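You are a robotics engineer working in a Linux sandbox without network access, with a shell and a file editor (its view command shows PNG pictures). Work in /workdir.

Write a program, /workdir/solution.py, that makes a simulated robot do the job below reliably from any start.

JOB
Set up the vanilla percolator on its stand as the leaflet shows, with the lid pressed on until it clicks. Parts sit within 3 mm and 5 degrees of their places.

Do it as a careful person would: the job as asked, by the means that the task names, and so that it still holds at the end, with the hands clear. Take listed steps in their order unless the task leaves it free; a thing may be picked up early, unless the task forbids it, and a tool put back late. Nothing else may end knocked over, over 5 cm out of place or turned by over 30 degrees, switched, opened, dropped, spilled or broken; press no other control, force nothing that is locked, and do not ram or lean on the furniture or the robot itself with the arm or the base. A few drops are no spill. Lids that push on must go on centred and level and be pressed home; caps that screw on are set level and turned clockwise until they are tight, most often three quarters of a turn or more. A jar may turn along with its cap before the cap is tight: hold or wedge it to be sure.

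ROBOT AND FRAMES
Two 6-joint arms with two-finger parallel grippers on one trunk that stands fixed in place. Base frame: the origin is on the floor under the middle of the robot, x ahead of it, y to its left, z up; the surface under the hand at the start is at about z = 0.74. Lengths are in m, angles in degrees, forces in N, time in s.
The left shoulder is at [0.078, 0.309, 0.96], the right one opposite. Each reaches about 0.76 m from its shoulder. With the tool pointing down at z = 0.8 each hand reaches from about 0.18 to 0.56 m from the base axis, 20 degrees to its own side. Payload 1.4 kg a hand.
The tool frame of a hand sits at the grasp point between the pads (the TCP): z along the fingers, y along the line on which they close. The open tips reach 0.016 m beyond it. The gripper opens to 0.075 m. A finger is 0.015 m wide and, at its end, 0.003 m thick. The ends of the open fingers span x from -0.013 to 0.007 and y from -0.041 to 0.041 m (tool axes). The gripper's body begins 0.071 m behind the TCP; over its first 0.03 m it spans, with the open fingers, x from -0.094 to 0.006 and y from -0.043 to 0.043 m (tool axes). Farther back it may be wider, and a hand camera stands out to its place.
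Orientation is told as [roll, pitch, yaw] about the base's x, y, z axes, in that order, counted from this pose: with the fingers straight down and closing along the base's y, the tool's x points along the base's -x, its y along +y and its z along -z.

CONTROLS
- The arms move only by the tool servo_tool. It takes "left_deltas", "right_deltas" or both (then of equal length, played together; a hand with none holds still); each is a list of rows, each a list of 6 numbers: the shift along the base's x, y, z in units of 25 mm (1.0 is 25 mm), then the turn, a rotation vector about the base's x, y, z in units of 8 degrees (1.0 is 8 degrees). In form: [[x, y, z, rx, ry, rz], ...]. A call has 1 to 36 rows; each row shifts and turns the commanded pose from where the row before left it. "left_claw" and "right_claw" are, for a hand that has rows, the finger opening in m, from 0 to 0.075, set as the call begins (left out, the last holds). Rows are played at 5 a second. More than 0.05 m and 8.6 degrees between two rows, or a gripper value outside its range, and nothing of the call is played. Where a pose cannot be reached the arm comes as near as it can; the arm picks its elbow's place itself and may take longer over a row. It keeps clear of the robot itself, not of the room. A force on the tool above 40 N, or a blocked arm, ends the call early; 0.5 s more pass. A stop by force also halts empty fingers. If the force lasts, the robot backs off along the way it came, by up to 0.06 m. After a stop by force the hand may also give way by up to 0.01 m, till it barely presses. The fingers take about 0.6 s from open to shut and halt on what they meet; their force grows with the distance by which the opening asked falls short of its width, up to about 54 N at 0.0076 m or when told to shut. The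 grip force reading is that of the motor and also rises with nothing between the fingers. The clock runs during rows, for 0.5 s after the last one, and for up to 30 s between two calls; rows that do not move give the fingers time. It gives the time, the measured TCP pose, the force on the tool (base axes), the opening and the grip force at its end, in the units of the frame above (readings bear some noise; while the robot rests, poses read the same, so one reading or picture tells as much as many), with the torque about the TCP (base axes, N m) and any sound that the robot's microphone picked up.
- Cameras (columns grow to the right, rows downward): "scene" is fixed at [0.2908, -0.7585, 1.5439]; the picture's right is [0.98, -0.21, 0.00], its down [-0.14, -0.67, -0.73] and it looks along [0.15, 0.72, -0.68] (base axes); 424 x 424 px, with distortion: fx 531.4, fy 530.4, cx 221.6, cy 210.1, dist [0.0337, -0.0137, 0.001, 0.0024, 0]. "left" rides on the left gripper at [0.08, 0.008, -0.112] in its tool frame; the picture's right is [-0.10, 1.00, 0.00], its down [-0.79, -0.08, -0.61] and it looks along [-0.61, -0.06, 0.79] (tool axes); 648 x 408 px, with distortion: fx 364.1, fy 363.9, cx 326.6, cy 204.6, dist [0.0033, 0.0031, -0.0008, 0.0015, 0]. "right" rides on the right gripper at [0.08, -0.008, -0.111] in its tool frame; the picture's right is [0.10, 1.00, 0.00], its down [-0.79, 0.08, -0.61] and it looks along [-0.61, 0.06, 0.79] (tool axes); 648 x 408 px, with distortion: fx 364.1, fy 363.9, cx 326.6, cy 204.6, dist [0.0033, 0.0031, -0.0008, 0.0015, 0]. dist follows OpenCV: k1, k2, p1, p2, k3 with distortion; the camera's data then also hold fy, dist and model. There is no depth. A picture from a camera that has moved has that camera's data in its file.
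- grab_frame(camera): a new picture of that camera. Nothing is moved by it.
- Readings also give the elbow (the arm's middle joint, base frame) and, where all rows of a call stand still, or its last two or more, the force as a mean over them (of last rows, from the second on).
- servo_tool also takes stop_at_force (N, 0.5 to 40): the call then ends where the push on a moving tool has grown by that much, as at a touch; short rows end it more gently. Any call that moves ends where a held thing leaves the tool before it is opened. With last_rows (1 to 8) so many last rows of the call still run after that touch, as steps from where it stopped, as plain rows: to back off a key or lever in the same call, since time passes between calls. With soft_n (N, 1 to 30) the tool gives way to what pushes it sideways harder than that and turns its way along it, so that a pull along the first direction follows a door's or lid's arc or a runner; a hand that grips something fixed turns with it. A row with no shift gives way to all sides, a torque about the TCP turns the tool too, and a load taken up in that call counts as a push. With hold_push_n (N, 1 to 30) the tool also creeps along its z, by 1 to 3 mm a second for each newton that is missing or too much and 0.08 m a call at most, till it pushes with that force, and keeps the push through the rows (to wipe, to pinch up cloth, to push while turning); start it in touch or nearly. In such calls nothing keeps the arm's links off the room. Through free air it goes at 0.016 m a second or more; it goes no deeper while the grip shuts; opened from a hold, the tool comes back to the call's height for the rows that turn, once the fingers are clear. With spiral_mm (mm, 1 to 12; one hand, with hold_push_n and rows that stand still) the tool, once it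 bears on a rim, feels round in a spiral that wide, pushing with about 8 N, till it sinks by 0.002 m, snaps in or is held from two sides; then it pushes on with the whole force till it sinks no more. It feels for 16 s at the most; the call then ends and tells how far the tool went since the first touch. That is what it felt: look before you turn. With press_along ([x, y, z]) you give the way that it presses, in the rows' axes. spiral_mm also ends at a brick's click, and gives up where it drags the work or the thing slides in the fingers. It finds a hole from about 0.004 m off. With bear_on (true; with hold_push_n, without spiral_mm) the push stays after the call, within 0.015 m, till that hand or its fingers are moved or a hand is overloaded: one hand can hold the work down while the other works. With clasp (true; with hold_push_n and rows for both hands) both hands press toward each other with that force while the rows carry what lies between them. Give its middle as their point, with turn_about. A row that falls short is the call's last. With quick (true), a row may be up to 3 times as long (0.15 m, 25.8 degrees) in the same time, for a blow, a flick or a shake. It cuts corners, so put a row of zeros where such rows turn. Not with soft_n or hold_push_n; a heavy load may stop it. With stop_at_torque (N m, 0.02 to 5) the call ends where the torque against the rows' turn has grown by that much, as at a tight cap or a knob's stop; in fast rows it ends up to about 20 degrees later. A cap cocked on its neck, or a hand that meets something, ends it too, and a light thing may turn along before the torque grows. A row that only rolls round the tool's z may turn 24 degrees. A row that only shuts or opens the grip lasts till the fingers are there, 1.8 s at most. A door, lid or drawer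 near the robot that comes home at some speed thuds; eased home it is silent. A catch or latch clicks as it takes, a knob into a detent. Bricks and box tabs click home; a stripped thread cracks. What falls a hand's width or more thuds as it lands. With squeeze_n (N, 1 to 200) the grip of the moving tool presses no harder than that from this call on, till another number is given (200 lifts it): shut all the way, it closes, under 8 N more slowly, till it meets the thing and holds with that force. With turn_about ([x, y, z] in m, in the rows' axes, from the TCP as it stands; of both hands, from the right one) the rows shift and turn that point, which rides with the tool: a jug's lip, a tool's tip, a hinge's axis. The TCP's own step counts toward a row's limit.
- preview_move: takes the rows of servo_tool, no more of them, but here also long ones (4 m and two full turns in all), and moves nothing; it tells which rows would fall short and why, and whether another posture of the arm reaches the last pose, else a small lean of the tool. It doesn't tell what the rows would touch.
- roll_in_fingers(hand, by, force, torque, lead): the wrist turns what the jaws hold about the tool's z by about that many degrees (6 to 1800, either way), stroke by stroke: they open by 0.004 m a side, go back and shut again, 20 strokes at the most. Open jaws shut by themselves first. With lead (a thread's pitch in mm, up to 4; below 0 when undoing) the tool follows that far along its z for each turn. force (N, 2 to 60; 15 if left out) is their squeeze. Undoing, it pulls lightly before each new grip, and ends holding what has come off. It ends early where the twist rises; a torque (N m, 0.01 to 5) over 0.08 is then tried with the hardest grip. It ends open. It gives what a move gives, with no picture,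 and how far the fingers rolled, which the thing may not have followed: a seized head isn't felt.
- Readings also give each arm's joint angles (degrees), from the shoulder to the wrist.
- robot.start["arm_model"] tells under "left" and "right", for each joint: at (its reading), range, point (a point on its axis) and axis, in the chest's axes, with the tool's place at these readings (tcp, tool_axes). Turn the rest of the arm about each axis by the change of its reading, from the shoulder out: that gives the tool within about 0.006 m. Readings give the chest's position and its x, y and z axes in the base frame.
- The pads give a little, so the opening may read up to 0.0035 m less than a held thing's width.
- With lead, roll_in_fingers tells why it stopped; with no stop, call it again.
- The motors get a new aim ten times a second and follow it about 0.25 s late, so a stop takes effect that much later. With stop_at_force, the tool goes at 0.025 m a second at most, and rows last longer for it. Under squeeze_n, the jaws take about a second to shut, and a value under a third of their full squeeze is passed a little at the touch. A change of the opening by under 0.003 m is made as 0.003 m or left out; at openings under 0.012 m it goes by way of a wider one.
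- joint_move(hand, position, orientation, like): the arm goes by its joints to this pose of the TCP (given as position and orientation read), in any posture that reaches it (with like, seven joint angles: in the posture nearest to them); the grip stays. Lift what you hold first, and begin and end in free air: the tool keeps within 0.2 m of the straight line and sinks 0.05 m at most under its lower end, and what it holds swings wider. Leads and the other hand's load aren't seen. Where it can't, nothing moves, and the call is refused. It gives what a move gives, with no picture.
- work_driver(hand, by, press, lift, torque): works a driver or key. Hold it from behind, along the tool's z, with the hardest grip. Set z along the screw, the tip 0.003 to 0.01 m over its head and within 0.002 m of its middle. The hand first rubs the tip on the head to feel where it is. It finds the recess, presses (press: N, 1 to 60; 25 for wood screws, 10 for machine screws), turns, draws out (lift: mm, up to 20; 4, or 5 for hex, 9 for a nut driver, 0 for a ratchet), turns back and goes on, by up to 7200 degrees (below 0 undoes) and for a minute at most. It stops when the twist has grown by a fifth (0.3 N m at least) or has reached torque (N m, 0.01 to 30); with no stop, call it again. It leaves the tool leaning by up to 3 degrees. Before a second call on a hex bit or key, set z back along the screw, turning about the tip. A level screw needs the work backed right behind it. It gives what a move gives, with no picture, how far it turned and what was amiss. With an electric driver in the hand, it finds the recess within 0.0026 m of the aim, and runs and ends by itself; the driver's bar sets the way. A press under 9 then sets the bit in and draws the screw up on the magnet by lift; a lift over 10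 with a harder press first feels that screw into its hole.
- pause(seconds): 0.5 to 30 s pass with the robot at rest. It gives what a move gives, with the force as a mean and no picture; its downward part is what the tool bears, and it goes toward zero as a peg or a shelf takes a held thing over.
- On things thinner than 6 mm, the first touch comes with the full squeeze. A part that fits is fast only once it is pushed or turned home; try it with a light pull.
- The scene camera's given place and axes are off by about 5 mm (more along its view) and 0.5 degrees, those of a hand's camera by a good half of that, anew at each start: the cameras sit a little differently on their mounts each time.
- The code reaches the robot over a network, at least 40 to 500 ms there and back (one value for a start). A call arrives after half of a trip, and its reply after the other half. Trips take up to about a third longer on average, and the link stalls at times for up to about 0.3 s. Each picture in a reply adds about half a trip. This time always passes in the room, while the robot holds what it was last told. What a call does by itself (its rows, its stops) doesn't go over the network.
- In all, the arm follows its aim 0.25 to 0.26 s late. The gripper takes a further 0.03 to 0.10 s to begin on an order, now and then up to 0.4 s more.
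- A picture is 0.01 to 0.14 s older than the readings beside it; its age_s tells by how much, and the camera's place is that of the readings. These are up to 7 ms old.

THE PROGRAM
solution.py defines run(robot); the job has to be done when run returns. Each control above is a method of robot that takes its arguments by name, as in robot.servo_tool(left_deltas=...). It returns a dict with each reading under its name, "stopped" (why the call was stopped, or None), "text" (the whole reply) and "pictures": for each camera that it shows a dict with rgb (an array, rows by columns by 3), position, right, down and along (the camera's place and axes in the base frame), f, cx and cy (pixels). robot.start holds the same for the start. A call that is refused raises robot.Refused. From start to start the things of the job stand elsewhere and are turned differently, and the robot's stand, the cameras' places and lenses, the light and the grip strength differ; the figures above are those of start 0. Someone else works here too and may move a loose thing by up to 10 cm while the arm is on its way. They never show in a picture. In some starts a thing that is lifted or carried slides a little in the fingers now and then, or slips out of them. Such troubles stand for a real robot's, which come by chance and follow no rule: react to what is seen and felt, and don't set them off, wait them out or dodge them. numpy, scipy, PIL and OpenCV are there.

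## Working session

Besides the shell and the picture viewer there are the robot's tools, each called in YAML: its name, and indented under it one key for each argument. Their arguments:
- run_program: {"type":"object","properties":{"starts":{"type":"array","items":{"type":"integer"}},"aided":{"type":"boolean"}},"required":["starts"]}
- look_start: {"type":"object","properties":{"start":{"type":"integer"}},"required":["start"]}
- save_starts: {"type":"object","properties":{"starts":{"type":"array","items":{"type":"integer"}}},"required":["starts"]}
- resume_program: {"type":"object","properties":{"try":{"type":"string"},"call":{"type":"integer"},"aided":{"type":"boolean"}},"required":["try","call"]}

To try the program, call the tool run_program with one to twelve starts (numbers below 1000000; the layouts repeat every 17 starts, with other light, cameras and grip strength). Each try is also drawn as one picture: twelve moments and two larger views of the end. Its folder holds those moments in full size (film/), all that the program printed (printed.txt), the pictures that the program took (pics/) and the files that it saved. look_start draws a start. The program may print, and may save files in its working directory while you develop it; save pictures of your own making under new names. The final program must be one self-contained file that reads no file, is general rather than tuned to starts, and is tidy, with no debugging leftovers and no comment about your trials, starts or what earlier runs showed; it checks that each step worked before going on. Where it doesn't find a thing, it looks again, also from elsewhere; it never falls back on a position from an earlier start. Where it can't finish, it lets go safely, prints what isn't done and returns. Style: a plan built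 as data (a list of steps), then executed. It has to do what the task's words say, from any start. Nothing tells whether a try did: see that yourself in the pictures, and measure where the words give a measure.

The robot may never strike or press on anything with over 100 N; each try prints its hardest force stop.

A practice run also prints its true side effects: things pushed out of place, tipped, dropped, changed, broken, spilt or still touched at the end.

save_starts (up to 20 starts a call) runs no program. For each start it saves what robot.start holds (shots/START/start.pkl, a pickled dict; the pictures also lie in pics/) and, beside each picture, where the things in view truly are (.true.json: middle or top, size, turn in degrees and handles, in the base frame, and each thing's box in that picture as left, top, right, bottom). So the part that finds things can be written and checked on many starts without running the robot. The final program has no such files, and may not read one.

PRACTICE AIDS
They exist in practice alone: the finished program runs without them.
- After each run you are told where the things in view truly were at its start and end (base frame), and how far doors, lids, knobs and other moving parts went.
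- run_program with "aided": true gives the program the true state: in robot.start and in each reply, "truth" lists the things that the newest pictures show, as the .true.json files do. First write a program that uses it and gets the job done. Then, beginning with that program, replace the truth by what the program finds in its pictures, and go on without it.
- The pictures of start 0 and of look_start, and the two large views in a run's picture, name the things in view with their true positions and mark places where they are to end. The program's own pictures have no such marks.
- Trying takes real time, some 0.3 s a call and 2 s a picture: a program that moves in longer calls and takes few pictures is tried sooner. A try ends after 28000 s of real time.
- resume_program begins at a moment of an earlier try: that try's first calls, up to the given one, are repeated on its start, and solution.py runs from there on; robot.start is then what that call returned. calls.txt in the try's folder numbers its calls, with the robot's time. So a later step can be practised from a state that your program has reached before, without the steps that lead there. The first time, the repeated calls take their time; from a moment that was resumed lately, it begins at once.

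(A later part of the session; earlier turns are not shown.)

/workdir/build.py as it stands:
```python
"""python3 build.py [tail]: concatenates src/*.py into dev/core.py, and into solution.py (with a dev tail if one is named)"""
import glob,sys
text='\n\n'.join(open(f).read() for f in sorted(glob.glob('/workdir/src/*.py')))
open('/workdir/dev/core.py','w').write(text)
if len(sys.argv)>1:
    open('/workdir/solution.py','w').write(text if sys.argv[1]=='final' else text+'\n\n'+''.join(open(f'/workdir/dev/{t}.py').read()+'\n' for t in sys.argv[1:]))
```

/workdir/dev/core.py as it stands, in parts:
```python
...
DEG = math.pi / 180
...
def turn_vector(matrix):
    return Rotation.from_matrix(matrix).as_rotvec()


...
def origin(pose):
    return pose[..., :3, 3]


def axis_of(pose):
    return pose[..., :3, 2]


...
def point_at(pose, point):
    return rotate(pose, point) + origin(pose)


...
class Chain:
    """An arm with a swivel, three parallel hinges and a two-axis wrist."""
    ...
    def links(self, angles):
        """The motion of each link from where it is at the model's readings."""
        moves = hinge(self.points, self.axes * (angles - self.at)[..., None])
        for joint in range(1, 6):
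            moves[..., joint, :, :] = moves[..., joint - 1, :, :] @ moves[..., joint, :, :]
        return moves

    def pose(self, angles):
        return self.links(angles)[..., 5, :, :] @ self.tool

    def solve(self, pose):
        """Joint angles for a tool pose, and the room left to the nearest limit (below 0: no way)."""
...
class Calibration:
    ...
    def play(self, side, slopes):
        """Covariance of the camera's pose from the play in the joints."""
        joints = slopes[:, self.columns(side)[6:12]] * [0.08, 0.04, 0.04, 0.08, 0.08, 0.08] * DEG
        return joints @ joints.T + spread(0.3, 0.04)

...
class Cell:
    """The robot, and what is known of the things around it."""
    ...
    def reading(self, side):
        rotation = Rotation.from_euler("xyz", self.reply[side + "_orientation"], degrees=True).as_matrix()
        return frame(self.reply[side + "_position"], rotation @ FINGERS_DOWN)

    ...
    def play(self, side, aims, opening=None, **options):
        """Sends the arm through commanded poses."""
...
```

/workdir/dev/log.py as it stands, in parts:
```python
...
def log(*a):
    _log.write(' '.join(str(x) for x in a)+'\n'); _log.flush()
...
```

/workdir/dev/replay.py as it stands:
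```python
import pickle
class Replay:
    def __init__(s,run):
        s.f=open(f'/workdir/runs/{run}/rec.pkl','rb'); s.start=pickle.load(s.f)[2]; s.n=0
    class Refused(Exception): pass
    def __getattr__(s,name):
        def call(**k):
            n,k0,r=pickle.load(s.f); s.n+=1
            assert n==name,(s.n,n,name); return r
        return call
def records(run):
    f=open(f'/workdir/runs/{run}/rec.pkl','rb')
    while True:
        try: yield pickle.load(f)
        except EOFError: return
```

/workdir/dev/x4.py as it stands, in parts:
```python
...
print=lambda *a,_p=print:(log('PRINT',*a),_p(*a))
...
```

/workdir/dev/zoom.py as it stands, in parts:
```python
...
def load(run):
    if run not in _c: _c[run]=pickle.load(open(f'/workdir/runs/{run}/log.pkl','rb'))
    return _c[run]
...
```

run_program:
  starts: [52,53,54,55,56,58,61,64,65]
  aided: true

```text
start 52: the program ran to its end; ended at 584 s after 334 calls; force stops 0; side effects: none; picture: runs/016_start52/film.png
truly, at the start (base frame, m): receiving beaker middle [0.434, 0.072, 0.776], turned -51.0 degrees; bridge plate middle [0.59, 0.11, 0.76], turned -90.0 degrees; percolator body middle [0.414, 0.275, 0.767], turned -14.0 degrees; stemmed sieve middle [0.534, -0.263, 0.789], turned 32.0 degrees; vanilla basket middle [0.493, -0.375, 0.78], turned 95.0 degrees; spreader disc middle [0.607, -0.066, 0.754], turned -31.0 degrees; percolator lid middle [0.647, -0.414, 0.774], turned 72.0 degrees; tape dispenser middle [0.3, -0.65, 0.936], turned 90.0 degrees; stapler middle [0.51, -0.66, 0.916], turned 80.0 degrees; stapler arm middle [0.51, -0.659, 0.941], turned to -0.0 degrees (shut 0.0, open 9.0); cheesecloth middle [0.58, 0.409, 0.768], its own corners [[0.564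, 0.39, 0.749], [0.523, 0.301, 0.744], [0.556, 0.473, 0.77], [0.62, 0.557, 0.741]], 21% lying open; packing slip middle [0.37, -0.92, 0.9], turned 90.0 degrees
truly, at the end (base frame, m): receiving beaker middle [0.51, -0.09, 0.792], turned -84.0 degrees; bridge plate middle [0.51, -0.09, 0.839], turned -90.0 degrees; percolator body middle [0.511, -0.09, 0.859], turned 162.0 degrees; percolator lid middle [0.511, -0.09, 0.922], turned 111.0 degrees; tape dispenser middle [0.3, -0.65, 0.936], turned 90.0 degrees; cheesecloth middle [0.58, 0.409, 0.768], its own corners [[0.564, 0.39, 0.749], [0.523, 0.301, 0.745], [0.556, 0.473, 0.77], [0.62, 0.557, 0.741]], 21% lying open; percolator stand middle [0.51, -0.09, 0.799], turned -90.0 degrees; stapler middle [0.51, -0.66, 0.916], turned 80.0 degrees; stapler arm middle [0.51, -0.659, 0.941], turned to -0.0 degrees (shut 0.0, open 9.0); percolator board middle [0.53, -0.09, 0.76], turned -90.0 degrees
truly, parts that move: stapler arm turns from 0 (shut) to 9 (open) degrees: -0 at the start, -0 to -0 on the way, -0 at the end
Trying to hang the body in the plate: the body needs a new grip.
DONE [] 805 51

start 53: the program ran to its end; ended at 354 s after 165 calls; force stops 0; side effects: none; picture: runs/016_start53/film.png
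truly, at the start (base frame, m): receiving beaker middle [0.399, 0.129, 0.776], turned 25.0 degrees; bridge plate middle [0.59, 0.21, 0.76], turned -90.0 degrees; percolator body middle [0.382, 0.243, 0.785], turned 157.0 degrees; stemmed sieve middle [0.401, -0.092, 0.789], turned -166.0 degrees; vanilla basket middle [0.341, -0.283, 0.761], turned 89.0 degrees; spreader disc middle [0.661, 0.121, 0.754], turned -172.0 degrees; percolator lid middle [0.472, -0.262, 0.776], turned -63.0 degrees; percolator stand middle [0.51, 0.01, 0.799], turned -90.0 degrees; percolator board middle [0.53, 0.01, 0.76], turned -90.0 degrees; cheesecloth middle [0.58, 0.509, 0.768], its own corners [[0.564, 0.49, 0.749], [0.523, 0.401, 0.744], [0.556, 0.573, 0.77], [0.62, 0.657, 0.741]], 21% lying open; tape dispenser middle [0.3, -0.55, 0.936], turned 90.0 degrees
truly, at the end (base frame, m): receiving beaker middle [0.51, 0.011, 0.792], turned 38.0 degrees; bridge plate middle [0.51, 0.009, 0.839], turned -90.0 degrees; percolator body middle [0.51, 0.009, 0.859], turned 132.0 degrees; stemmed sieve middle [0.511, 0.009, 0.889], turned -151.0 degrees; vanilla basket middle [0.341, -0.283, 0.761], turned 89.0 degrees; spreader disc middle [0.661, 0.121, 0.754], turned -172.0 degrees; percolator lid middle [0.472, -0.262, 0.776], turned -63.0 degrees; tape dispenser middle [0.3, -0.55, 0.936], turned 90.0 degrees; stapler middle [0.51, -0.56, 0.916], turned 80.0 degrees; stapler arm middle [0.51, -0.559, 0.941], turned to -0.0 degrees (shut 0.0, open 9.0); cheesecloth middle [0.58, 0.509, 0.768], its own corners [[0.564, 0.49, 0.749], [0.523, 0.401, 0.744], [0.556, 0.573, 0.77], [0.62, 0.657, 0.741]], 21% lying open; percolator stand middle [0.51, 0.01, 0.799], turned -90.0 degrees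; percolator board middle [0.53, 0.01, 0.76], turned -90.0 degrees
truly, parts that move: stapler arm turns from 0 (shut) to 9 (open) degrees: -0 at the start, -0 to -0 on the way, -0 at the end
Trying to slide the basket over the stem: the right hand was stopped.
Trying to slide the basket over the stem: the right hand was stopped.
Trying to slide the basket over the stem: the right hand was stopped.
Trying to slide the basket over the stem: the right hand was stopped.
Trying to slide the basket over the stem: the right hand was stopped.
Trying to slide the basket over the stem: the right hand was stopped.
Trying to slide the basket over the stem: the right hand was stopped.
LEFT ['slide the basket over the stem'] 467 36

start 54: the program ran to its end; ended at 679 s after 353 calls; force stops 0; side effects: none; picture: runs/016_start54/film.png
truly, at the start (base frame, m): receiving beaker middle [0.375, 0.049, 0.773], turned -174.0 degrees; bridge plate middle [0.59, 0.06, 0.76], turned -90.0 degrees; percolator body middle [0.501, 0.261, 0.767], turned -162.0 degrees; stemmed sieve middle [0.413, -0.282, 0.789], turned 104.0 degrees; vanilla basket middle [0.542, -0.385, 0.78], turned -118.0 degrees; spreader disc middle [0.592, -0.262, 0.76], turned -108.0 degrees; percolator lid middle [0.647, -0.424, 0.776], turned 34.0 degrees; percolator stand middle [0.51, -0.14, 0.799], turned -90.0 degrees; cheesecloth middle [0.581, 0.359, 0.767], its own corners [[0.564, 0.341, 0.749], [0.528, 0.252, 0.741], [0.557, 0.423, 0.77], [0.62, 0.507, 0.741]], 21% lying open; percolator board middle [0.53, -0.14, 0.76], turned -90.0 degrees; tape dispenser middle [0.3, -0.7, 0.936], turned 90.0 degrees
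truly, at the end (base frame, m): receiving beaker middle [0.51, -0.14, 0.792], turned 135.0 degrees; bridge plate middle [0.51, -0.139, 0.839], turned -90.0 degrees; percolator body middle [0.51, -0.139, 0.859], turned 25.0 degrees; percolator lid middle [0.51, -0.139, 0.922], turned 63.0 degrees; cheesecloth middle [0.581, 0.359, 0.767], its own corners [[0.565, 0.341, 0.748], [0.528, 0.252, 0.741], [0.556, 0.424, 0.769], [0.62, 0.507, 0.741]], 21% lying open; percolator stand middle [0.51, -0.14, 0.799], turned -90.0 degrees; percolator board middle [0.53, -0.14, 0.76], turned -90.0 degrees; tape dispenser middle [0.3, -0.7, 0.936], turned 90.0 degrees; stapler middle [0.51, -0.71, 0.916], turned 80.0 degrees; stapler arm middle [0.51, -0.709, 0.941], turned to -0.0 degrees (shut 0.0, open 9.0)
truly, parts that move: stapler arm turns from 0 (shut) to 9 (open) degrees: -0 at the start, -0 to -0 on the way, -0 at the end
Trying to hang the body in the plate: the body slipped out of the fingers.
Trying to slide the basket over the stem: the basket slipped out of the fingers.
Trying to put the spreader disc on the stem: the fingers missed the disc.
DONE [] 924 52

start 55: the program ran to its end; ended at 487 s after 220 calls; force stops 0; side effects: none; picture: runs/016_start55/film.png
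truly, at the start (base frame, m): receiving beaker middle [0.397, 0.077, 0.776], turned 32.0 degrees; bridge plate middle [0.59, 0.11, 0.76], turned -90.0 degrees; percolator body middle [0.349, 0.161, 0.767], turned -96.0 degrees; stemmed sieve middle [0.415, -0.184, 0.789], turned 66.0 degrees; vanilla basket middle [0.414, -0.462, 0.762], turned 8.0 degrees; spreader disc middle [0.646, -0.07, 0.754], turned -147.0 degrees; percolator lid middle [0.602, -0.343, 0.776], turned 39.0 degrees; percolator stand middle [0.51, -0.09, 0.799], turned -90.0 degrees; percolator board middle [0.53, -0.09, 0.76], turned -90.0 degrees; cheesecloth middle [0.58, 0.409, 0.768], its own corners [[0.564, 0.39, 0.749], [0.523, 0.301, 0.744], [0.556, 0.473, 0.77], [0.62, 0.557, 0.741]], 21% lying open; tape dispenser middle [0.3, -0.65, 0.936], turned 90.0 degrees
truly, at the end (base frame, m): receiving beaker middle [0.51, -0.09, 0.792], turned 1.0 degrees; bridge plate middle [0.51, -0.09, 0.839], turned -90.0 degrees; percolator body middle [0.511, -0.09, 0.859], turned 144.0 degrees; stemmed sieve middle [0.512, -0.089, 0.889], turned 68.0 degrees; vanilla basket middle [0.329, -0.372, 0.762], turned 89.0 degrees; spreader disc middle [0.49, 0.071, 0.754], turned 160.0 degrees; percolator lid middle [0.602, -0.343, 0.776], turned 39.0 degrees; tape dispenser middle [0.3, -0.65, 0.936], turned 90.0 degrees; cheesecloth middle [0.58, 0.409, 0.768], its own corners [[0.564, 0.39, 0.749], [0.523, 0.301, 0.744], [0.556, 0.473, 0.77], [0.62, 0.557, 0.741]], 21% lying open; percolator stand middle [0.51, -0.09, 0.799], turned -90.0 degrees; stapler middle [0.51, -0.66, 0.916], turned 80.0 degrees; stapler arm middle [0.51, -0.659, 0.941], turned to -0.0 degrees (shut 0.0, open 9.0);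 percolator board middle [0.53, -0.09, 0.76], turned -90.0 degrees
truly, parts that move: stapler arm turns from 0 (shut) to 9 (open) degrees: -0 at the start, -0 to -0 on the way, -0 at the end
Trying to put the bridge plate on the pins: the right hand was stopped.
Trying to slide the basket over the stem: the right hand was stopped.
Trying to slide the basket over the stem: the right hand was stopped.
Trying to slide the basket over the stem: the right hand was stopped.
Trying to slide the basket over the stem: the right hand was stopped.
Trying to slide the basket over the stem: the right hand was stopped.
Trying to slide the basket over the stem: the right hand was stopped.
Trying to slide the basket over the stem: the right hand was stopped.
LEFT ['slide the basket over the stem'] 642 48

start 56: the program ran to its end; ended at 663 s after 340 calls; force stops 0; side effects: none; picture: runs/016_start56/film.png
truly, at the start (base frame, m): receiving beaker middle [0.478, 0.172, 0.776], turned 41.0 degrees; bridge plate middle [0.64, 0.21, 0.76], turned -90.0 degrees; percolator body middle [0.473, 0.284, 0.793], turned -157.0 degrees; stemmed sieve middle [0.457, -0.133, 0.789], turned -42.0 degrees; vanilla basket middle [0.462, -0.263, 0.78], turned 95.0 degrees; spreader disc middle [0.7, 0.021, 0.754], turned 150.0 degrees; percolator lid middle [0.569, -0.295, 0.776], turned -33.0 degrees; tape dispenser middle [0.35, -0.55, 0.936], turned 90.0 degrees; percolator stand middle [0.56, 0.01, 0.799], turned -90.0 degrees; percolator board middle [0.58, 0.01, 0.76], turned -90.0 degrees; stapler middle [0.56, -0.56, 0.916], turned 80.0 degrees; stapler arm middle [0.56, -0.559, 0.941], turned to -0.0 degrees (shut 0.0, open 9.0); cheesecloth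 middle [0.63, 0.509, 0.768], its own corners [[0.614, 0.49, 0.749], [0.573, 0.401, 0.744], [0.606, 0.573, 0.77], [0.67, 0.657, 0.741]], 21% lying open
truly, at the end (base frame, m): receiving beaker middle [0.561, 0.01, 0.792], turned -4.0 degrees; bridge plate middle [0.561, 0.01, 0.839], turned -90.0 degrees; percolator body middle [0.561, 0.011, 0.859], turned 175.0 degrees; percolator lid middle [0.561, 0.011, 0.922], turned -4.0 degrees; tape dispenser middle [0.35, -0.55, 0.936], turned 90.0 degrees; stapler middle [0.56, -0.56, 0.916], turned 80.0 degrees; stapler arm middle [0.56, -0.559, 0.941], turned to -0.0 degrees (shut 0.0, open 9.0); cheesecloth middle [0.63, 0.509, 0.768], its own corners [[0.614, 0.49, 0.749], [0.573, 0.401, 0.744], [0.606, 0.573, 0.77], [0.67, 0.657, 0.741]], 21% lying open; percolator stand middle [0.56, 0.01, 0.799], turned -90.0 degrees
truly, parts that move: stapler arm turns from 0 (shut) to 9 (open) degrees: -0 at the start, -0 to -0 on the way, -0 at the end
Trying to put the spreader disc on the stem: the disc has been moved.
Trying to put the spreader disc on the stem: the disc has been moved.
Trying to put the spreader disc on the stem: the disc has been moved.
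Trying to put the spreader disc on the stem: the lid has been moved.
Giving up: the lid is out of its seat.
LEFT ['check the percolator'] 889 48

start 58: the program ran to its end; ended at 526 s after 294 calls; force stops 0; side effects: none; picture: runs/016_start58/film.png
truly, at the start (base frame, m): receiving beaker middle [0.527, 0.291, 0.774], turned -125.0 degrees; bridge plate middle [0.59, 0.16, 0.76], turned -90.0 degrees; percolator body middle [0.437, 0.277, 0.793], turned 16.0 degrees; stemmed sieve middle [0.406, -0.139, 0.789], turned 51.0 degrees; vanilla basket middle [0.425, -0.29, 0.78], turned -141.0 degrees; spreader disc middle [0.625, -0.151, 0.754], turned 86.0 degrees; percolator lid middle [0.538, -0.296, 0.776], turned 81.0 degrees; percolator stand middle [0.51, -0.04, 0.799], turned -90.0 degrees; percolator board middle [0.53, -0.04, 0.76], turned -90.0 degrees
truly, at the end (base frame, m): receiving beaker middle [0.51, -0.041, 0.792], turned 173.0 degrees; bridge plate middle [0.51, -0.04, 0.839], turned -90.0 degrees; percolator body middle [0.509, -0.039, 0.859], turned -25.0 degrees; percolator lid middle [0.509, -0.039, 0.922], turned 110.0 degrees; stapler middle [0.51, -0.61, 0.916], turned 80.0 degrees; stapler arm middle [0.51, -0.609, 0.941], turned to -0.0 degrees (shut 0.0, open 9.0); cheesecloth middle [0.58, 0.459, 0.768], its own corners [[0.564, 0.44, 0.749], [0.523, 0.351, 0.744], [0.556, 0.523, 0.77], [0.62, 0.607, 0.741]], 21% lying open; percolator stand middle [0.51, -0.04, 0.799], turned -90.0 degrees; percolator board middle [0.53, -0.04, 0.76], turned -90.0 degrees
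truly, parts that move: stapler arm turns from 0 (shut) to 9 (open) degrees: -0 at the start, -0 to -0 on the way, -0 at the end
DONE [] 762 45

start 61: the program ran to its end; ended at 615 s after 338 calls; force stops 0; side effects: none; picture: runs/016_start61/film.png
truly, at the start (base frame, m): receiving beaker middle [0.489, 0.046, 0.776], turned -90.0 degrees; bridge plate middle [0.59, 0.06, 0.76], turned -90.0 degrees; percolator body middle [0.426, 0.258, 0.767], turned 167.0 degrees; stemmed sieve middle [0.423, -0.306, 0.789], turned -140.0 degrees; vanilla basket middle [0.413, -0.397, 0.78], turned 80.0 degrees; spreader disc middle [0.621, -0.273, 0.754], turned 71.0 degrees; percolator lid middle [0.618, -0.419, 0.776], turned 123.0 degrees; tape dispenser middle [0.3, -0.7, 0.936], turned 90.0 degrees; cheesecloth middle [0.58, 0.359, 0.768], its own corners [[0.564, 0.34, 0.749], [0.523, 0.251, 0.744], [0.556, 0.423, 0.77], [0.62, 0.507, 0.741]], 21% lying open; stapler arm middle [0.51, -0.709, 0.941], turned to -0.0 degrees (shut 0.0, open 9.0); stapler middle [0.51, -0.71, 0.916], turned 80.0 degrees
truly, at the end (base frame, m): receiving beaker middle [0.51, -0.14, 0.792], turned -136.0 degrees; bridge plate middle [0.51, -0.14, 0.839], turned -90.0 degrees; percolator body middle [0.511, -0.141, 0.859], turned -45.0 degrees; percolator lid middle [0.511, -0.141, 0.922], turned 158.0 degrees; cheesecloth middle [0.58, 0.359, 0.768], its own corners [[0.564, 0.34, 0.749], [0.523, 0.251, 0.744], [0.556, 0.423, 0.77], [0.62, 0.507, 0.741]], 21% lying open; percolator stand middle [0.51, -0.14, 0.799], turned -90.0 degrees; percolator board middle [0.53, -0.14, 0.76], turned -90.0 degrees; tape dispenser middle [0.3, -0.7, 0.936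], turned 90.0 degrees; stapler middle [0.51, -0.71, 0.916], turned 80.0 degrees; stapler arm middle [0.51, -0.709, 0.941], turned to -0.0 degrees (shut 0.0, open 9.0)
truly, parts that move: stapler arm turns from 0 (shut) to 9 (open) degrees: -0 at the start, -0 to -0 on the way, -0 at the end
Trying to hang the body in the plate: the body needs a new grip.
DONE [] 836 47

start 64: the program ran to its end; ended at 581 s after 325 calls; force stops 0; side effects: none; picture: runs/016_start64/film.png
truly, at the start (base frame, m): receiving beaker middle [0.456, 0.294, 0.773], turned -32.0 degrees; bridge plate middle [0.59, 0.16, 0.76], turned -90.0 degrees; percolator body middle [0.445, 0.136, 0.793], turned -57.0 degrees; stemmed sieve middle [0.407, 0.044, 0.789], turned 153.0 degrees; vanilla basket middle [0.434, -0.404, 0.761], turned -4.0 degrees; spreader disc middle [0.507, -0.162, 0.754], turned -116.0 degrees; percolator lid middle [0.601, -0.326, 0.776], turned -159.0 degrees; cheesecloth middle [0.58, 0.459, 0.768], its own corners [[0.564, 0.44, 0.749], [0.523, 0.351, 0.744], [0.556, 0.523, 0.77], [0.62, 0.607, 0.741]], 21% lying open; percolator stand middle [0.51, -0.04, 0.799], turned -90.0 degrees; percolator board middle [0.53, -0.04, 0.76], turned -90.0 degrees; tape dispenser middle [0.3, -0.6, 0.936], turned 90.0 degrees
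truly, at the end (base frame, m): receiving beaker middle [0.51, -0.041, 0.792], turned -114.0 degrees; bridge plate middle [0.51, -0.041, 0.839], turned -90.0 degrees; percolator body middle [0.51, -0.041, 0.859], turned -74.0 degrees; stemmed sieve middle [0.51, -0.041, 0.889], turned 152.0 degrees; vanilla basket middle [0.51, -0.04, 0.884], turned 71.0 degrees; spreader disc middle [0.51, -0.04, 0.922], turned -111.0 degrees; percolator lid middle [0.601, -0.326, 0.776], turned -159.0 degrees; tape dispenser middle [0.3, -0.6, 0.936], turned 90.0 degrees; stapler middle [0.51, -0.61, 0.916], turned 80.0 degrees; stapler arm middle [0.51, -0.609, 0.941], turned to -0.0 degrees (shut 0.0, open 9.0); cheesecloth middle [0.58, 0.459, 0.768], its own corners [[0.564, 0.44, 0.749], [0.523, 0.351, 0.744], [0.556, 0.523, 0.77], [0.62, 0.607, 0.741]], 21% lying open; percolator stand middle [0.51, -0.04, 0.799], turned -90.0 degrees; percolator board middle [0.53, -0.04, 0.76], turned -90.0 degrees
truly, parts that move: stapler arm turns from 0 (shut) to 9 (open) degrees: -0 at the start, -0 to -0 on the way, -0 at the end
Trying to put the lid on: the lid has shifted.
Trying to put the lid on: the lid has been moved.
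Trying to put the lid on: the lid has shifted.
Trying to put the lid on: the lid has been moved.
Trying to put the lid on: the lid has been moved.
Trying to put the lid on: the lid has been moved.
Trying to put the lid on: the lid has shifted.
LEFT ['put the lid on'] 771 56

start 65: the program ran to its end; ended at 188 s after 88 calls; force stops 0; side effects: none; picture: runs/016_start65/film.png
truly, at the start (base frame, m): receiving beaker middle [0.508, 0.057, 0.776], turned -109.0 degrees; bridge plate middle [0.64, 0.06, 0.76], turned -90.0 degrees; percolator body middle [0.523, 0.164, 0.793], turned 24.0 degrees; stemmed sieve middle [0.467, -0.102, 0.789], turned 0.0 degrees; vanilla basket middle [0.53, -0.506, 0.761], turned 162.0 degrees; spreader disc middle [0.704, -0.177, 0.754], turned -124.0 degrees; percolator lid middle [0.533, -0.373, 0.776], turned 92.0 degrees; percolator stand middle [0.56, -0.14, 0.799], turned -90.0 degrees; percolator board middle [0.58, -0.14, 0.76], turned -90.0 degrees; cheesecloth middle [0.63, 0.359, 0.768], its own corners [[0.614, 0.34, 0.749], [0.573, 0.251, 0.744], [0.606, 0.423, 0.77], [0.67, 0.507, 0.741]], 21% lying open; tape dispenser middle [0.35, -0.7, 0.936], turned 90.0 degrees
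truly, at the end (base frame, m): receiving beaker middle [0.559, -0.139, 0.792], turned -97.0 degrees; bridge plate middle [0.64, 0.06, 0.76], turned -90.0 degrees; percolator body middle [0.523, 0.164, 0.793], turned 24.0 degrees; stemmed sieve middle [0.467, -0.102, 0.789], turned 0.0 degrees; vanilla basket middle [0.53, -0.506, 0.761], turned 162.0 degrees; spreader disc middle [0.704, -0.177, 0.754], turned -124.0 degrees; percolator lid middle [0.533, -0.373, 0.776], turned 92.0 degrees; percolator stand middle [0.56, -0.14, 0.799], turned -90.0 degrees; cheesecloth middle [0.63, 0.359, 0.768], its own corners [[0.614, 0.34, 0.749], [0.573, 0.251, 0.744], [0.606, 0.423, 0.77], [0.67, 0.507, 0.741]], 21% lying open; tape dispenser middle [0.35, -0.7, 0.936], turned 90.0 degrees; percolator board middle [0.58, -0.14, 0.76], turned -90.0 degrees; stapler middle [0.56, -0.71, 0.916], turned 80.0 degrees
Trying to stand the beaker in the ring: the beaker slipped out of the fingers.
Trying to put the bridge plate on the pins: no hand can bring the plate to its seat.
Trying to put the bridge plate on the pins: no hand can bring the plate to its seat.
Trying to put the bridge plate on the pins: no hand can bring the plate to its seat.
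Trying to put the bridge plate on the pins: no hand can bring the plate to its seat.
Trying to put the bridge plate on the pins: no hand can bring the plate to its seat.
Trying to put the bridge plate on the pins: no hand can bring the plate to its seat.
Trying to put the bridge plate on the pins: no hand can bring the plate to its seat.
LEFT ['put the bridge plate on the pins'] 273 39
```

```bash
cd /workdir
cat > dev/lg.sh <<'E'
#!/bin/bash
# lg.sh run pattern before after [count]
grep -m ${5:-1} -B$3 -A$4 -- "$2" /workdir/runs/$1/log.txt | sed 's/truetilt/tt/; s/ \+/ /g; s/\[ /[/g; s/moved/mv/' | cut -c1-${W:-175}
E
chmod +x dev/lg.sh; echo 53; W=330 dev/lg.sh 016_start53 TROUBLE 7 3; echo 55; W=330 dev/lg.sh 016_start55 TROUBLE 4 1 2
```

```text
53
#153 t331 l grip n4 [-0.5 2.9 180.2] lag [-1.9 -0.1 0.9] F [-0.2, -0.4, 0.5] w24.8 
#154 t334 l run n10 [-21.1 16.8 217.9] lag [0.9 -0.2 -2.0] F [-2.2, 0.3, -1.1] w24.8 
 #156 views body q0.71 m[121 142]/[150 214] [0.6 -0.7 65.9] tilt 0.2 mv [-0.5 -0.5 -0.0] 0.6deg ERR [0.6 0.2 -0.5] tt 0
 #156 sight_rest sieve q0.67 m[34 23]/[41 34] [0.7 -0.6 100.0] tilt 0.4 mv [-0.4 -0.5 0.4] 0.5deg ERR [-0.1 0.2 0.1] tt 0
===== slide the basket over the stem
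-- check_ends
#157 t341 l travel n20 [-204.8 314.2 212.6] lag [1.9 -1.3 0.5] F [1.7, -0.7, -1.1] w24.8 
TROUBLE the right hand was stopped
#158 t345 r travel n18 [-250.1 -282.3 155.6] lag [0.0 0.0 0.0] F [1.3, 0.4, 0.4] w74.6 
PRINT Trying to slide the basket over the stem: the right hand was stopped.
===== slide the basket over the stem
55
 #82 sight_rest beaker q0.69 m[71 102]/[106 133] [-0.6 -0.1 16.7] tilt 0.1 mv [-0.3 -0.5 0.4] 0.5deg ERR [-0.6 -0.0 0.5] tt 0
===== put the bridge plate on the pins
move plate left a45 cost 1.4
-- take
TROUBLE the right hand was stopped
#83 t201 r travel n19 [-190.8 -36.1 89.2] lag [0.0 0.0 0.0] F [1.3, 1.7, -2.7] w74.6 
--
#210 t472 r grip n4 [-168.0 -279.9 20.0] lag [-1.6 -1.6 -1.0] F [-0.4, 0.3, 0.5] w56.7 
#211 t475 r run n10 [-191.8 -280.0 59.6] lag [1.6 -1.1 -1.6] F [2.0, 0.0, -1.1] w56.7 
 #212 sight_rest basket q0.79 m[90]/[104] [-211.9 -281.7 13.9] tilt 89.7 mv [-1.0 -0.1 -0.1] 0.1deg ERR [1.0 0.2 0.1] tt 89
-- check_ends
TROUBLE the right hand was stopped
#213 t477 r travel n9 [-193.6 -279.2 59.6] lag [0.0 0.0 0.0] F [0.8, -0.4, -0.6] w74.6 
```

```bash
cd /workdir; cat > dev/txt.py <<'E'
import sys; sys.path.insert(0,'/workdir/dev')
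from replay import *
R=list(records(sys.argv[1]))
for n in map(int,sys.argv[2:]):
    name,k,r=R[n]; print(n,name,{a:(len(b) if 'deltas' in a else b) for a,b in k.items()})
    side='left' if 'left_deltas' in k else 'right'
    print('\n'.join(l for l in r['text'].splitlines() if l.startswith(side+'_joint') or not l.startswith(('left_','right_','time','chest'))))
E
python3 dev/txt.py 016_start53 158 159; python3 dev/txt.py 016_start55 83 213;  W=200 dev/lg.sh 016_start55 '^#83 ' 0 4
```

```text
158 servo_tool {'right_deltas': 18, 'right_claw': 0.075}
right_joint angles: [5.0, -24.4, 0.0, 142.0, 40.8, 85.4, -4.7]
right hand out of reach, approached as far as the arm can: row 15 (row 15: the arm would meet the robot's body; short by 0.01 m and 3.0 degrees)
right joints allow a turn about the tool's z of: [130.0, -120.0]
159 servo_tool {'right_deltas': 5, 'right_claw': 0.075}
right_joint angles: [4.9, -24.7, 0.0, 142.3, 40.7, 85.4, -4.3]
right hand out of reach, approached as far as the arm can: row 1 (row 1: the arm would meet the robot's body; short by 0.004 m and 1.0 degrees)
right joints allow a turn about the tool's z of: [130.0, -120.0]
83 servo_tool {'right_deltas': 19}
right_joint angles: [40.3, 0.7, 0.0, 163.5, -36.8, 110.6, 25.9]
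right hand out of reach, approached as far as the arm can: row 3 (row 3: the arm would meet the robot's body; short by 0.003 m and 1.0 degrees)
right joints allow a turn about the tool's z of: [0.0, -150.0]
213 servo_tool {'right_deltas': 9, 'right_claw': 0.075}
right_joint angles: [-19.5, -1.0, 0.0, 157.4, -10.3, 78.5, -12.5]
right hand out of reach, approached as far as the arm can: row 1 (row 1: the arm would meet the robot's body; short by 0.005 m and 1.0 degrees)
right joints allow a turn about the tool's z of: [140.0, -110.0]
#83 t201 r travel n19 [-190.8 -36.1 89.2] lag [0.0 0.0 0.0] F [1.3, 1.7, -2.7] w74.6 
PRINT Trying to put the bridge plate on the pins: the right hand was stopped.
===== put the bridge plate on the pins
move plate left a45 cost 1.4
-- take
```

```bash
cd /workdir; export OMP_NUM_THREADS=1 OPENBLAS_NUM_THREADS=1; cat > dev/t14.py <<'E'
import sys; sys.path.insert(0,'/workdir/dev')
from core import *
from replay import records
np.set_printoptions(precision=0,suppress=True,linewidth=200)
st=next(records('016_start53'))[2]; ch=Chain(st,'right')
for q in ([5.0,-24.4,142,40.8,85.4,-4.7],[40.3,.7,163.5,-36.8,110.6,25.9],[-19.5,-1,157.4,-10.3,78.5,-12.5]):
    q=np.radians(q); P=point_at(ch.links(q),ch.points); T=ch.pose(q)
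    print('j',*(P*1e3)[:5],'tcp',origin(T)*1e3,'cam',point_at(T,[.084,0,-.117])*1e3)
E
python3 dev/t14.py; grep -h "out of reach" runs/*/printed.txt | head -3; grep -n "preview" -r dev/*.py | head -3
```

```text
j [  60. -300.  919.] [  80. -298.  960.] [ -29. -308. 1200.] [ 215. -286. 1140.] [ 279. -281. 1086.] tcp [ 262. -273.  900.] cam [ 143. -299.  978.]
j [  60. -300.  919.] [  75. -287.  960.] [  78. -285. 1224.] [ 173. -204. 1004.] [ 236. -151.  991.] tcp [ 324. -130.  829.] cam [ 181. -151.  828.]
j [  60. -300.  919.] [  79. -307.  960.] [  75. -305. 1224.] [ 219. -356. 1023.] [ 289. -381.  984.] tcp [ 319. -366.  801.] cam [ 182. -362.  847.]
left hand out of reach, approached as far as the arm can: row 10 (row 10: joint 4 at its end (1 is at the shoulder); short by 0.006 m and 0.0 degrees)
{'stopped': None, 'text': '', 'time': 2.5, 'left_position': [0.4077, 0.1834, 0.994], 'left_orientation': [-0.2, -0.5, 0.1], 'left_wrist_force': [-4.7, 1.8, -1.7], 'left_moment': [-0.03, -0.01, -0.06], 'left_grip_width': 0.0749, 'left_gripper_force': 0.1, 'left_joint angles': [16.5, 31.9, 0.0, 60.2, 87.3, 90.0, 16.6], 'left_elbow': [0.213, 0.2552, 1.1839], 'left hand out of reach, approached as far as the arm can': 'row 10 (row 10: joint 4 at its end (1 is at the shoulder); short by 0.006 m and 0.0 degrees)', 'right_position': [0.2388, -0.4946, 0.9708], 'right_orientation': [-0.9, 0.0, -0.3], 'right_wrist_force': [-0.3, -0.3, 0.3], 'right_moment': [0.01, 0.01, 0.02], 'right_grip_width': 0.0749, 'right_gripper_force': 0.0, 'right_joint angles': [-40.8, 4.6, 0.0, 101.9, 72.9, 90.7, -40.5], 'right_elbow': [0.091, -0.3268, 1.2229], "left joints allow a turn about the tool's z of": [140.0, -100.0], 'chest position': [-0.0001, 0.0002, 0.9601], 'chest axes': [[1.0, 0.0, 0.0], [0.0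, 1.0, 0.0], [0.0, 0.0, 1.0]], 'truth': [{'name': 'receiving beaker', 'centre': [0.451, 0.122, 0.776], 'size': [0.048, 0.048, 0.056], 'yaw': 178.0, 'tilt': 0, 'foot_top_z': [0.748, 0.804]}, {'name': 'bridge plate', 'centre': [0.59, 0.16, 0.76], 'size': [0.134, 0.056, 0.01], 'yaw': -90.0, 'tilt': 0, 'foot_top_z': [0.755, 0.765]}, {'name': 'percolator body', 'centre': [0.41, 0.236, 0.793], 'size': [0.058, 0.058, 0.09], 'yaw': 57.0, 'tilt': 0, 'foot_top_z': [0.748, 0.838]}, {'name': 'stemmed sieve', 'centre': [0.363, -0.121, 0.784], 'size': [0.045, 0.045, 0.082], 'yaw': 8.0, 'tilt': 11, 'foot_top_z': [0.739, 0.83]}, {'name': 'vanilla basket', 'centre': [0.445, -0.334, 0.78], 'size': [0.044, 0.044, 0.064], 'yaw': 131.0, 'tilt': 0, 'foot_top_z': [0.748, 0.812]}, {'name': 'spreader disc', 'centre': [0.641, 0.0, 0.754], 'size': [0.044, 0.044, 0.012], 'yaw': 124.0, 'tilt': 0, 'foot_top_z': [0.748, 0.76]}, {'name': 'percolator lid', 'centre': [0.542, -0.32, 0.776], 'size': [0.059, 0.059, 0.057], 'yaw': 77.0, 'tilt': 0, 'foot_top_z': [0.748, 0.805]}, {'name': 'tape dispenser', 'centre': [0.3, -0.6, 0.936], 'size': [0.15, 0.058, 0.072], 'yaw': 90.0, 'tilt': 0, 'foot_top_z': [0.9, 0.972]}, {'name': 'percolator stand', 'centre': [0.51, -0.04, 0.799], 'size': [0.15, 0.1, 0.103], 'yaw': -90.0, 'tilt': 0, 'foot_top_z': [0.748, 0.851]}, {'name': 'percolator board', 'centre': [0.53, -0.04, 0.76], 'size': [0.64, 0.28, 0.04], 'yaw': -90.0, 'tilt': 0, 'foot_top_z': [0.74, 0.78]}, {'name': 'cheesecloth', 'centre': [0.58, 0.459, 0.768], 'corners': [[0.62, 0.607, 0.741], [0.535, 0.569, 0.744], [0.523, 0.351, 0.744], [0.632, 0.399, 0.766]], 'top_z': 0.815, 'own_corners': [[0.564, 0.44, 0.749], [0.523, 0.351, 0.744], [0.556, 0.523, 0.77], [0.62, 0.607, 0.741]], 'lies_open': 0.21}, {'name': 'packing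 slip', 'centre': [0.37, -0.87, 0.9], 'size': [0.216, 0.279, 0.0], 'yaw': 90.0, 'tilt': 0, 'foot_top_z': [0.9, 0.9]}], 'pictures': ''}
```

View /workdir/runs/016_start53/film.png

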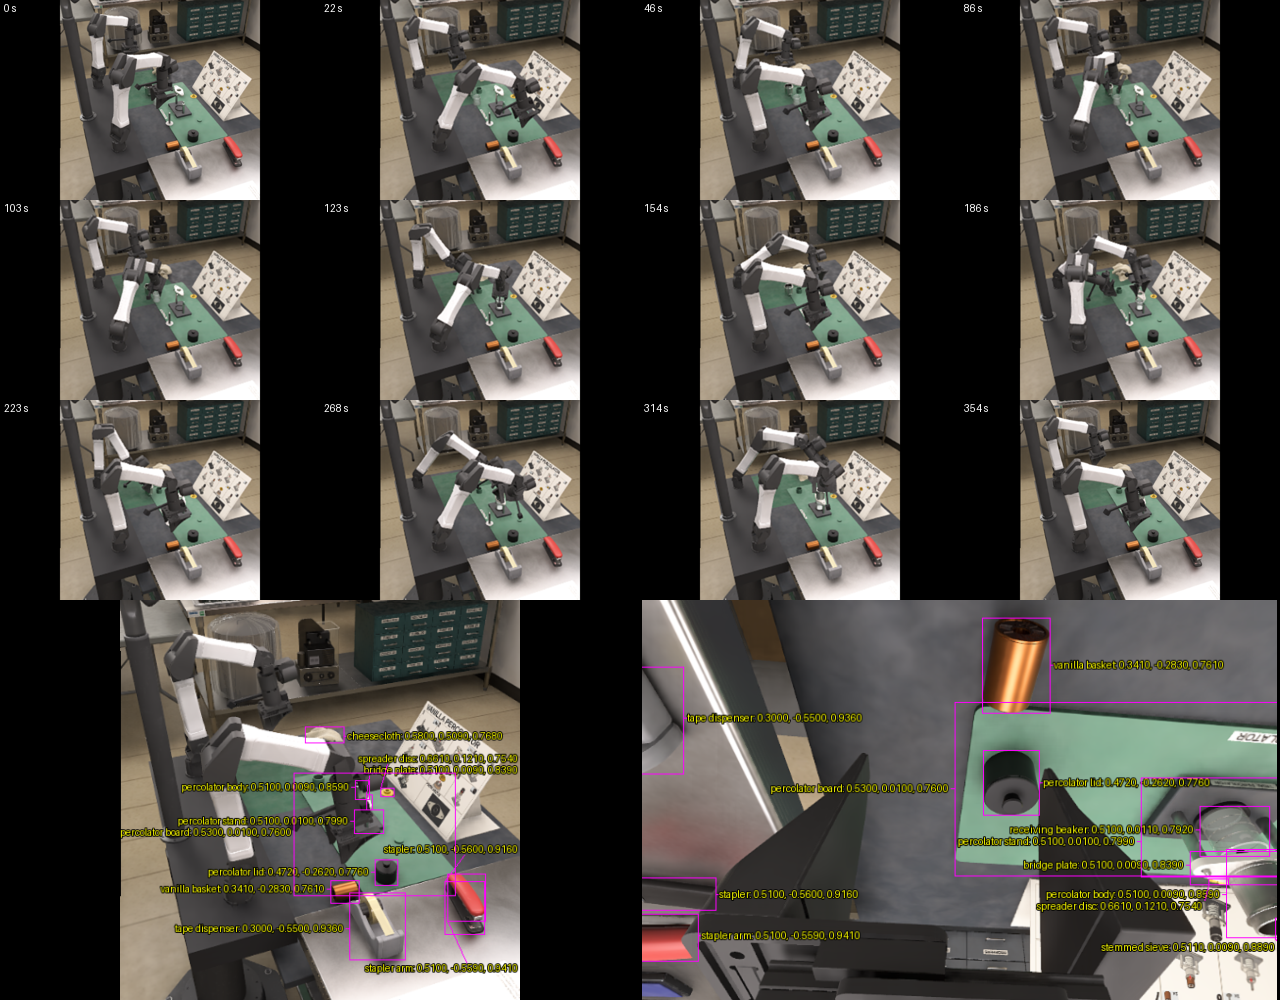

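```bash
cd /workdir; cat > dev/x7.py <<'E'
import pickle
def run(robot):
    c=Cell(robot); side='right'; ch=c.chains[side]; rng=np.random.default_rng(int(abs(robot.start['right_position'][0])*1e4))
    q0=np.radians([0,10,110,40,90,0]); qs=ch.solve(c.reading(side))[0]
    c.play(side,ch.pose(np.linspace(qs,q0,20)[1:])); out=[]
    while len(out)<350:
        q=np.radians(rng.uniform([-50,-50,100,-85,35,-112],[75,70,172,85,145,112])); T=ch.pose(q)
        P=point_at(ch.links(q),ch.points); cam=point_at(T,[.084,0,-.117])
        if origin(T)[2]<.745 or origin(T)[0]<.18 or axis_of(T)[2]>.2 or cam[2]<.76 or ch.solve(T)[1]<0: continue
        Q=np.linspace(q0,q,37); aims=ch.pose(Q); aims[0]=c.aims[side]
        rows=np.c_[np.diff(origin(aims),axis=0)/.025,turn_vector(aims[1:,:3,:3]@np.swapaxes(aims[:-1,:3,:3],1,2))/(8*DEG)]
        try: r=robot.preview_move(right_deltas=rows.tolist()); out.append((Q,r['text']))
        except robot.Refused as e: out.append((Q,'REFUSED %s'%e))
    pickle.dump(out,open('out.pkl','wb'))
E
python3 build.py x7
```

```text
(no output)
```

run_program:
  starts: [53,55]

```text
start 53: the program ran to its end; ended at 148 s after 351 calls; force stops 0; side effects: none; picture: runs/017_start53/film.png
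truly, at the start (base frame, m): receiving beaker middle [0.399, 0.129, 0.776], turned 25.0 degrees; bridge plate middle [0.59, 0.21, 0.76], turned -90.0 degrees; percolator body middle [0.382, 0.243, 0.785], turned 157.0 degrees; stemmed sieve middle [0.401, -0.092, 0.789], turned -166.0 degrees; vanilla basket middle [0.341, -0.283, 0.761], turned 89.0 degrees; spreader disc middle [0.661, 0.121, 0.754], turned -172.0 degrees; percolator lid middle [0.472, -0.262, 0.776], turned -63.0 degrees; percolator stand middle [0.51, 0.01, 0.799], turned -90.0 degrees; percolator board middle [0.53, 0.01, 0.76], turned -90.0 degrees; cheesecloth middle [0.58, 0.509, 0.768], its own corners [[0.564, 0.49, 0.749], [0.523, 0.401, 0.744], [0.556, 0.573, 0.77], [0.62, 0.657, 0.741]], 21% lying open; tape dispenser middle [0.3, -0.55, 0.936], turned 90.0 degrees
truly, at the end (base frame, m): receiving beaker middle [0.399, 0.129, 0.776], turned 25.0 degrees; percolator body middle [0.382, 0.243, 0.785], turned 157.0 degrees; stemmed sieve middle [0.401, -0.092, 0.789], turned -166.0 degrees; vanilla basket middle [0.341, -0.283, 0.761], turned 89.0 degrees; spreader disc middle [0.661, 0.121, 0.754], turned -172.0 degrees; percolator lid middle [0.472, -0.262, 0.776], turned -63.0 degrees; stapler middle [0.51, -0.56, 0.916], turned 80.0 degrees; tape dispenser middle [0.3, -0.55, 0.936], turned 90.0 degrees; stapler arm middle [0.51, -0.559, 0.941], turned to -0.0 degrees (shut 0.0, open 9.0); percolator stand middle [0.51, 0.01, 0.799], turned -90.0 degrees; cheesecloth middle [0.58, 0.509, 0.768], its own corners [[0.564, 0.49, 0.749], [0.523, 0.401, 0.744], [0.556, 0.573, 0.77], [0.62, 0.657, 0.741]], 21% lying open; percolator board middle [0.53, 0.01, 0.76], turned -90.0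 degrees; marker pen middle [0.75, -0.56, 0.909], turned 10.0 degrees
truly, parts that move: stapler arm turns from 0 (shut) to 9 (open) degrees: -0 at the start, -0 to -0 on the way, -0 at the end

start 55: the program ran to its end; ended at 140 s after 351 calls; force stops 0; side effects: none; picture: runs/017_start55/film.png
truly, at the start (base frame, m): receiving beaker middle [0.397, 0.077, 0.776], turned 32.0 degrees; bridge plate middle [0.59, 0.11, 0.76], turned -90.0 degrees; percolator body middle [0.349, 0.161, 0.767], turned -96.0 degrees; stemmed sieve middle [0.415, -0.184, 0.789], turned 66.0 degrees; vanilla basket middle [0.414, -0.462, 0.762], turned 8.0 degrees; spreader disc middle [0.646, -0.07, 0.754], turned -147.0 degrees; percolator lid middle [0.602, -0.343, 0.776], turned 39.0 degrees; percolator stand middle [0.51, -0.09, 0.799], turned -90.0 degrees; percolator board middle [0.53, -0.09, 0.76], turned -90.0 degrees; cheesecloth middle [0.58, 0.409, 0.768], its own corners [[0.564, 0.39, 0.749], [0.523, 0.301, 0.744], [0.556, 0.473, 0.77], [0.62, 0.557, 0.741]], 21% lying open; tape dispenser middle [0.3, -0.65, 0.936], turned 90.0 degrees
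truly, at the end (base frame, m): receiving beaker middle [0.397, 0.077, 0.776], turned 32.0 degrees; bridge plate middle [0.59, 0.11, 0.76], turned -90.0 degrees; percolator body middle [0.349, 0.161, 0.767], turned -96.0 degrees; stemmed sieve middle [0.415, -0.184, 0.789], turned 66.0 degrees; vanilla basket middle [0.414, -0.462, 0.762], turned 8.0 degrees; spreader disc middle [0.646, -0.07, 0.754], turned -147.0 degrees; percolator lid middle [0.602, -0.343, 0.776], turned 39.0 degrees; percolator stand middle [0.51, -0.09, 0.799], turned -90.0 degrees; percolator board middle [0.53, -0.09, 0.76], turned -90.0 degrees; cheesecloth middle [0.58, 0.409, 0.768], its own corners [[0.564, 0.39, 0.749], [0.523, 0.301, 0.744], [0.556, 0.473, 0.77], [0.62, 0.557, 0.741]], 21% lying open; tape dispenser middle [0.3, -0.65, 0.936], turned 90.0 degrees; stapler arm middle [0.51, -0.659, 0.941], turned to -0.0 degrees (shut 0.0, open 9.0); percolator leaflet middle [0.799, -0.142, 0.873], turned -88.0 degrees
truly, parts that move: stapler arm turns from 0 (shut) to 9 (open) degrees: -0 at the start, -0 to -0 on the way, -0 at the end
```

```bash
cd /workdir; export OMP_NUM_THREADS=1 OPENBLAS_NUM_THREADS=1; cat > dev/t15.py <<'E'
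import sys,pickle,re,collections; sys.path.insert(0,'/workdir/dev')
from core import *
from replay import records
np.set_printoptions(precision=0,suppress=True,linewidth=200)
D=pickle.load(open('/workdir/runs/017_start53/out.pkl','rb'))+pickle.load(open('/workdir/runs/017_start55/out.pkl','rb'))
C=collections.Counter(re.sub(r'[-\d.]+','#',t)[:150] for Q,t in D)
for k,v in C.most_common(6): print(v,k)
print([t for Q,t in D if 'body' in t][0][:600])
E
python3 dev/t15.py
```

```text
647 every row is in reach
12 right hand would fall short: row # (row #: the arm would meet the robot's body; short by # m and # degrees; no clear posture reaches the last pose fro
10 right hand would fall short: row #, #, # (row #: the arm would meet the robot's body; short by # m and # degrees; no clear posture reaches the last po
8 right hand would fall short: row #, #, #, # (row #: the arm would meet the robot's body; short by # m and # degrees; no clear posture reaches the last
6 right hand would fall short: row #, # (row #: the arm would meet the robot's body; short by # m and # degrees; no clear posture reaches the last pose 
4 right hand would fall short: row #, #, #, #, #, #, #, #, #, # (row #: the arm would meet the robot's body; short by # m and # degrees; no clear postur
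right hand would fall short: row 28, 29, 30, 31, 32, 33, 34, 35, 36 (row 28: the arm would meet the robot's body; short by 0.005 m and 2.0 degrees; no clear posture reaches the last pose from here; it does with the tool turned by [4.0, 14.0, 4.0] degrees about the base axes)
```

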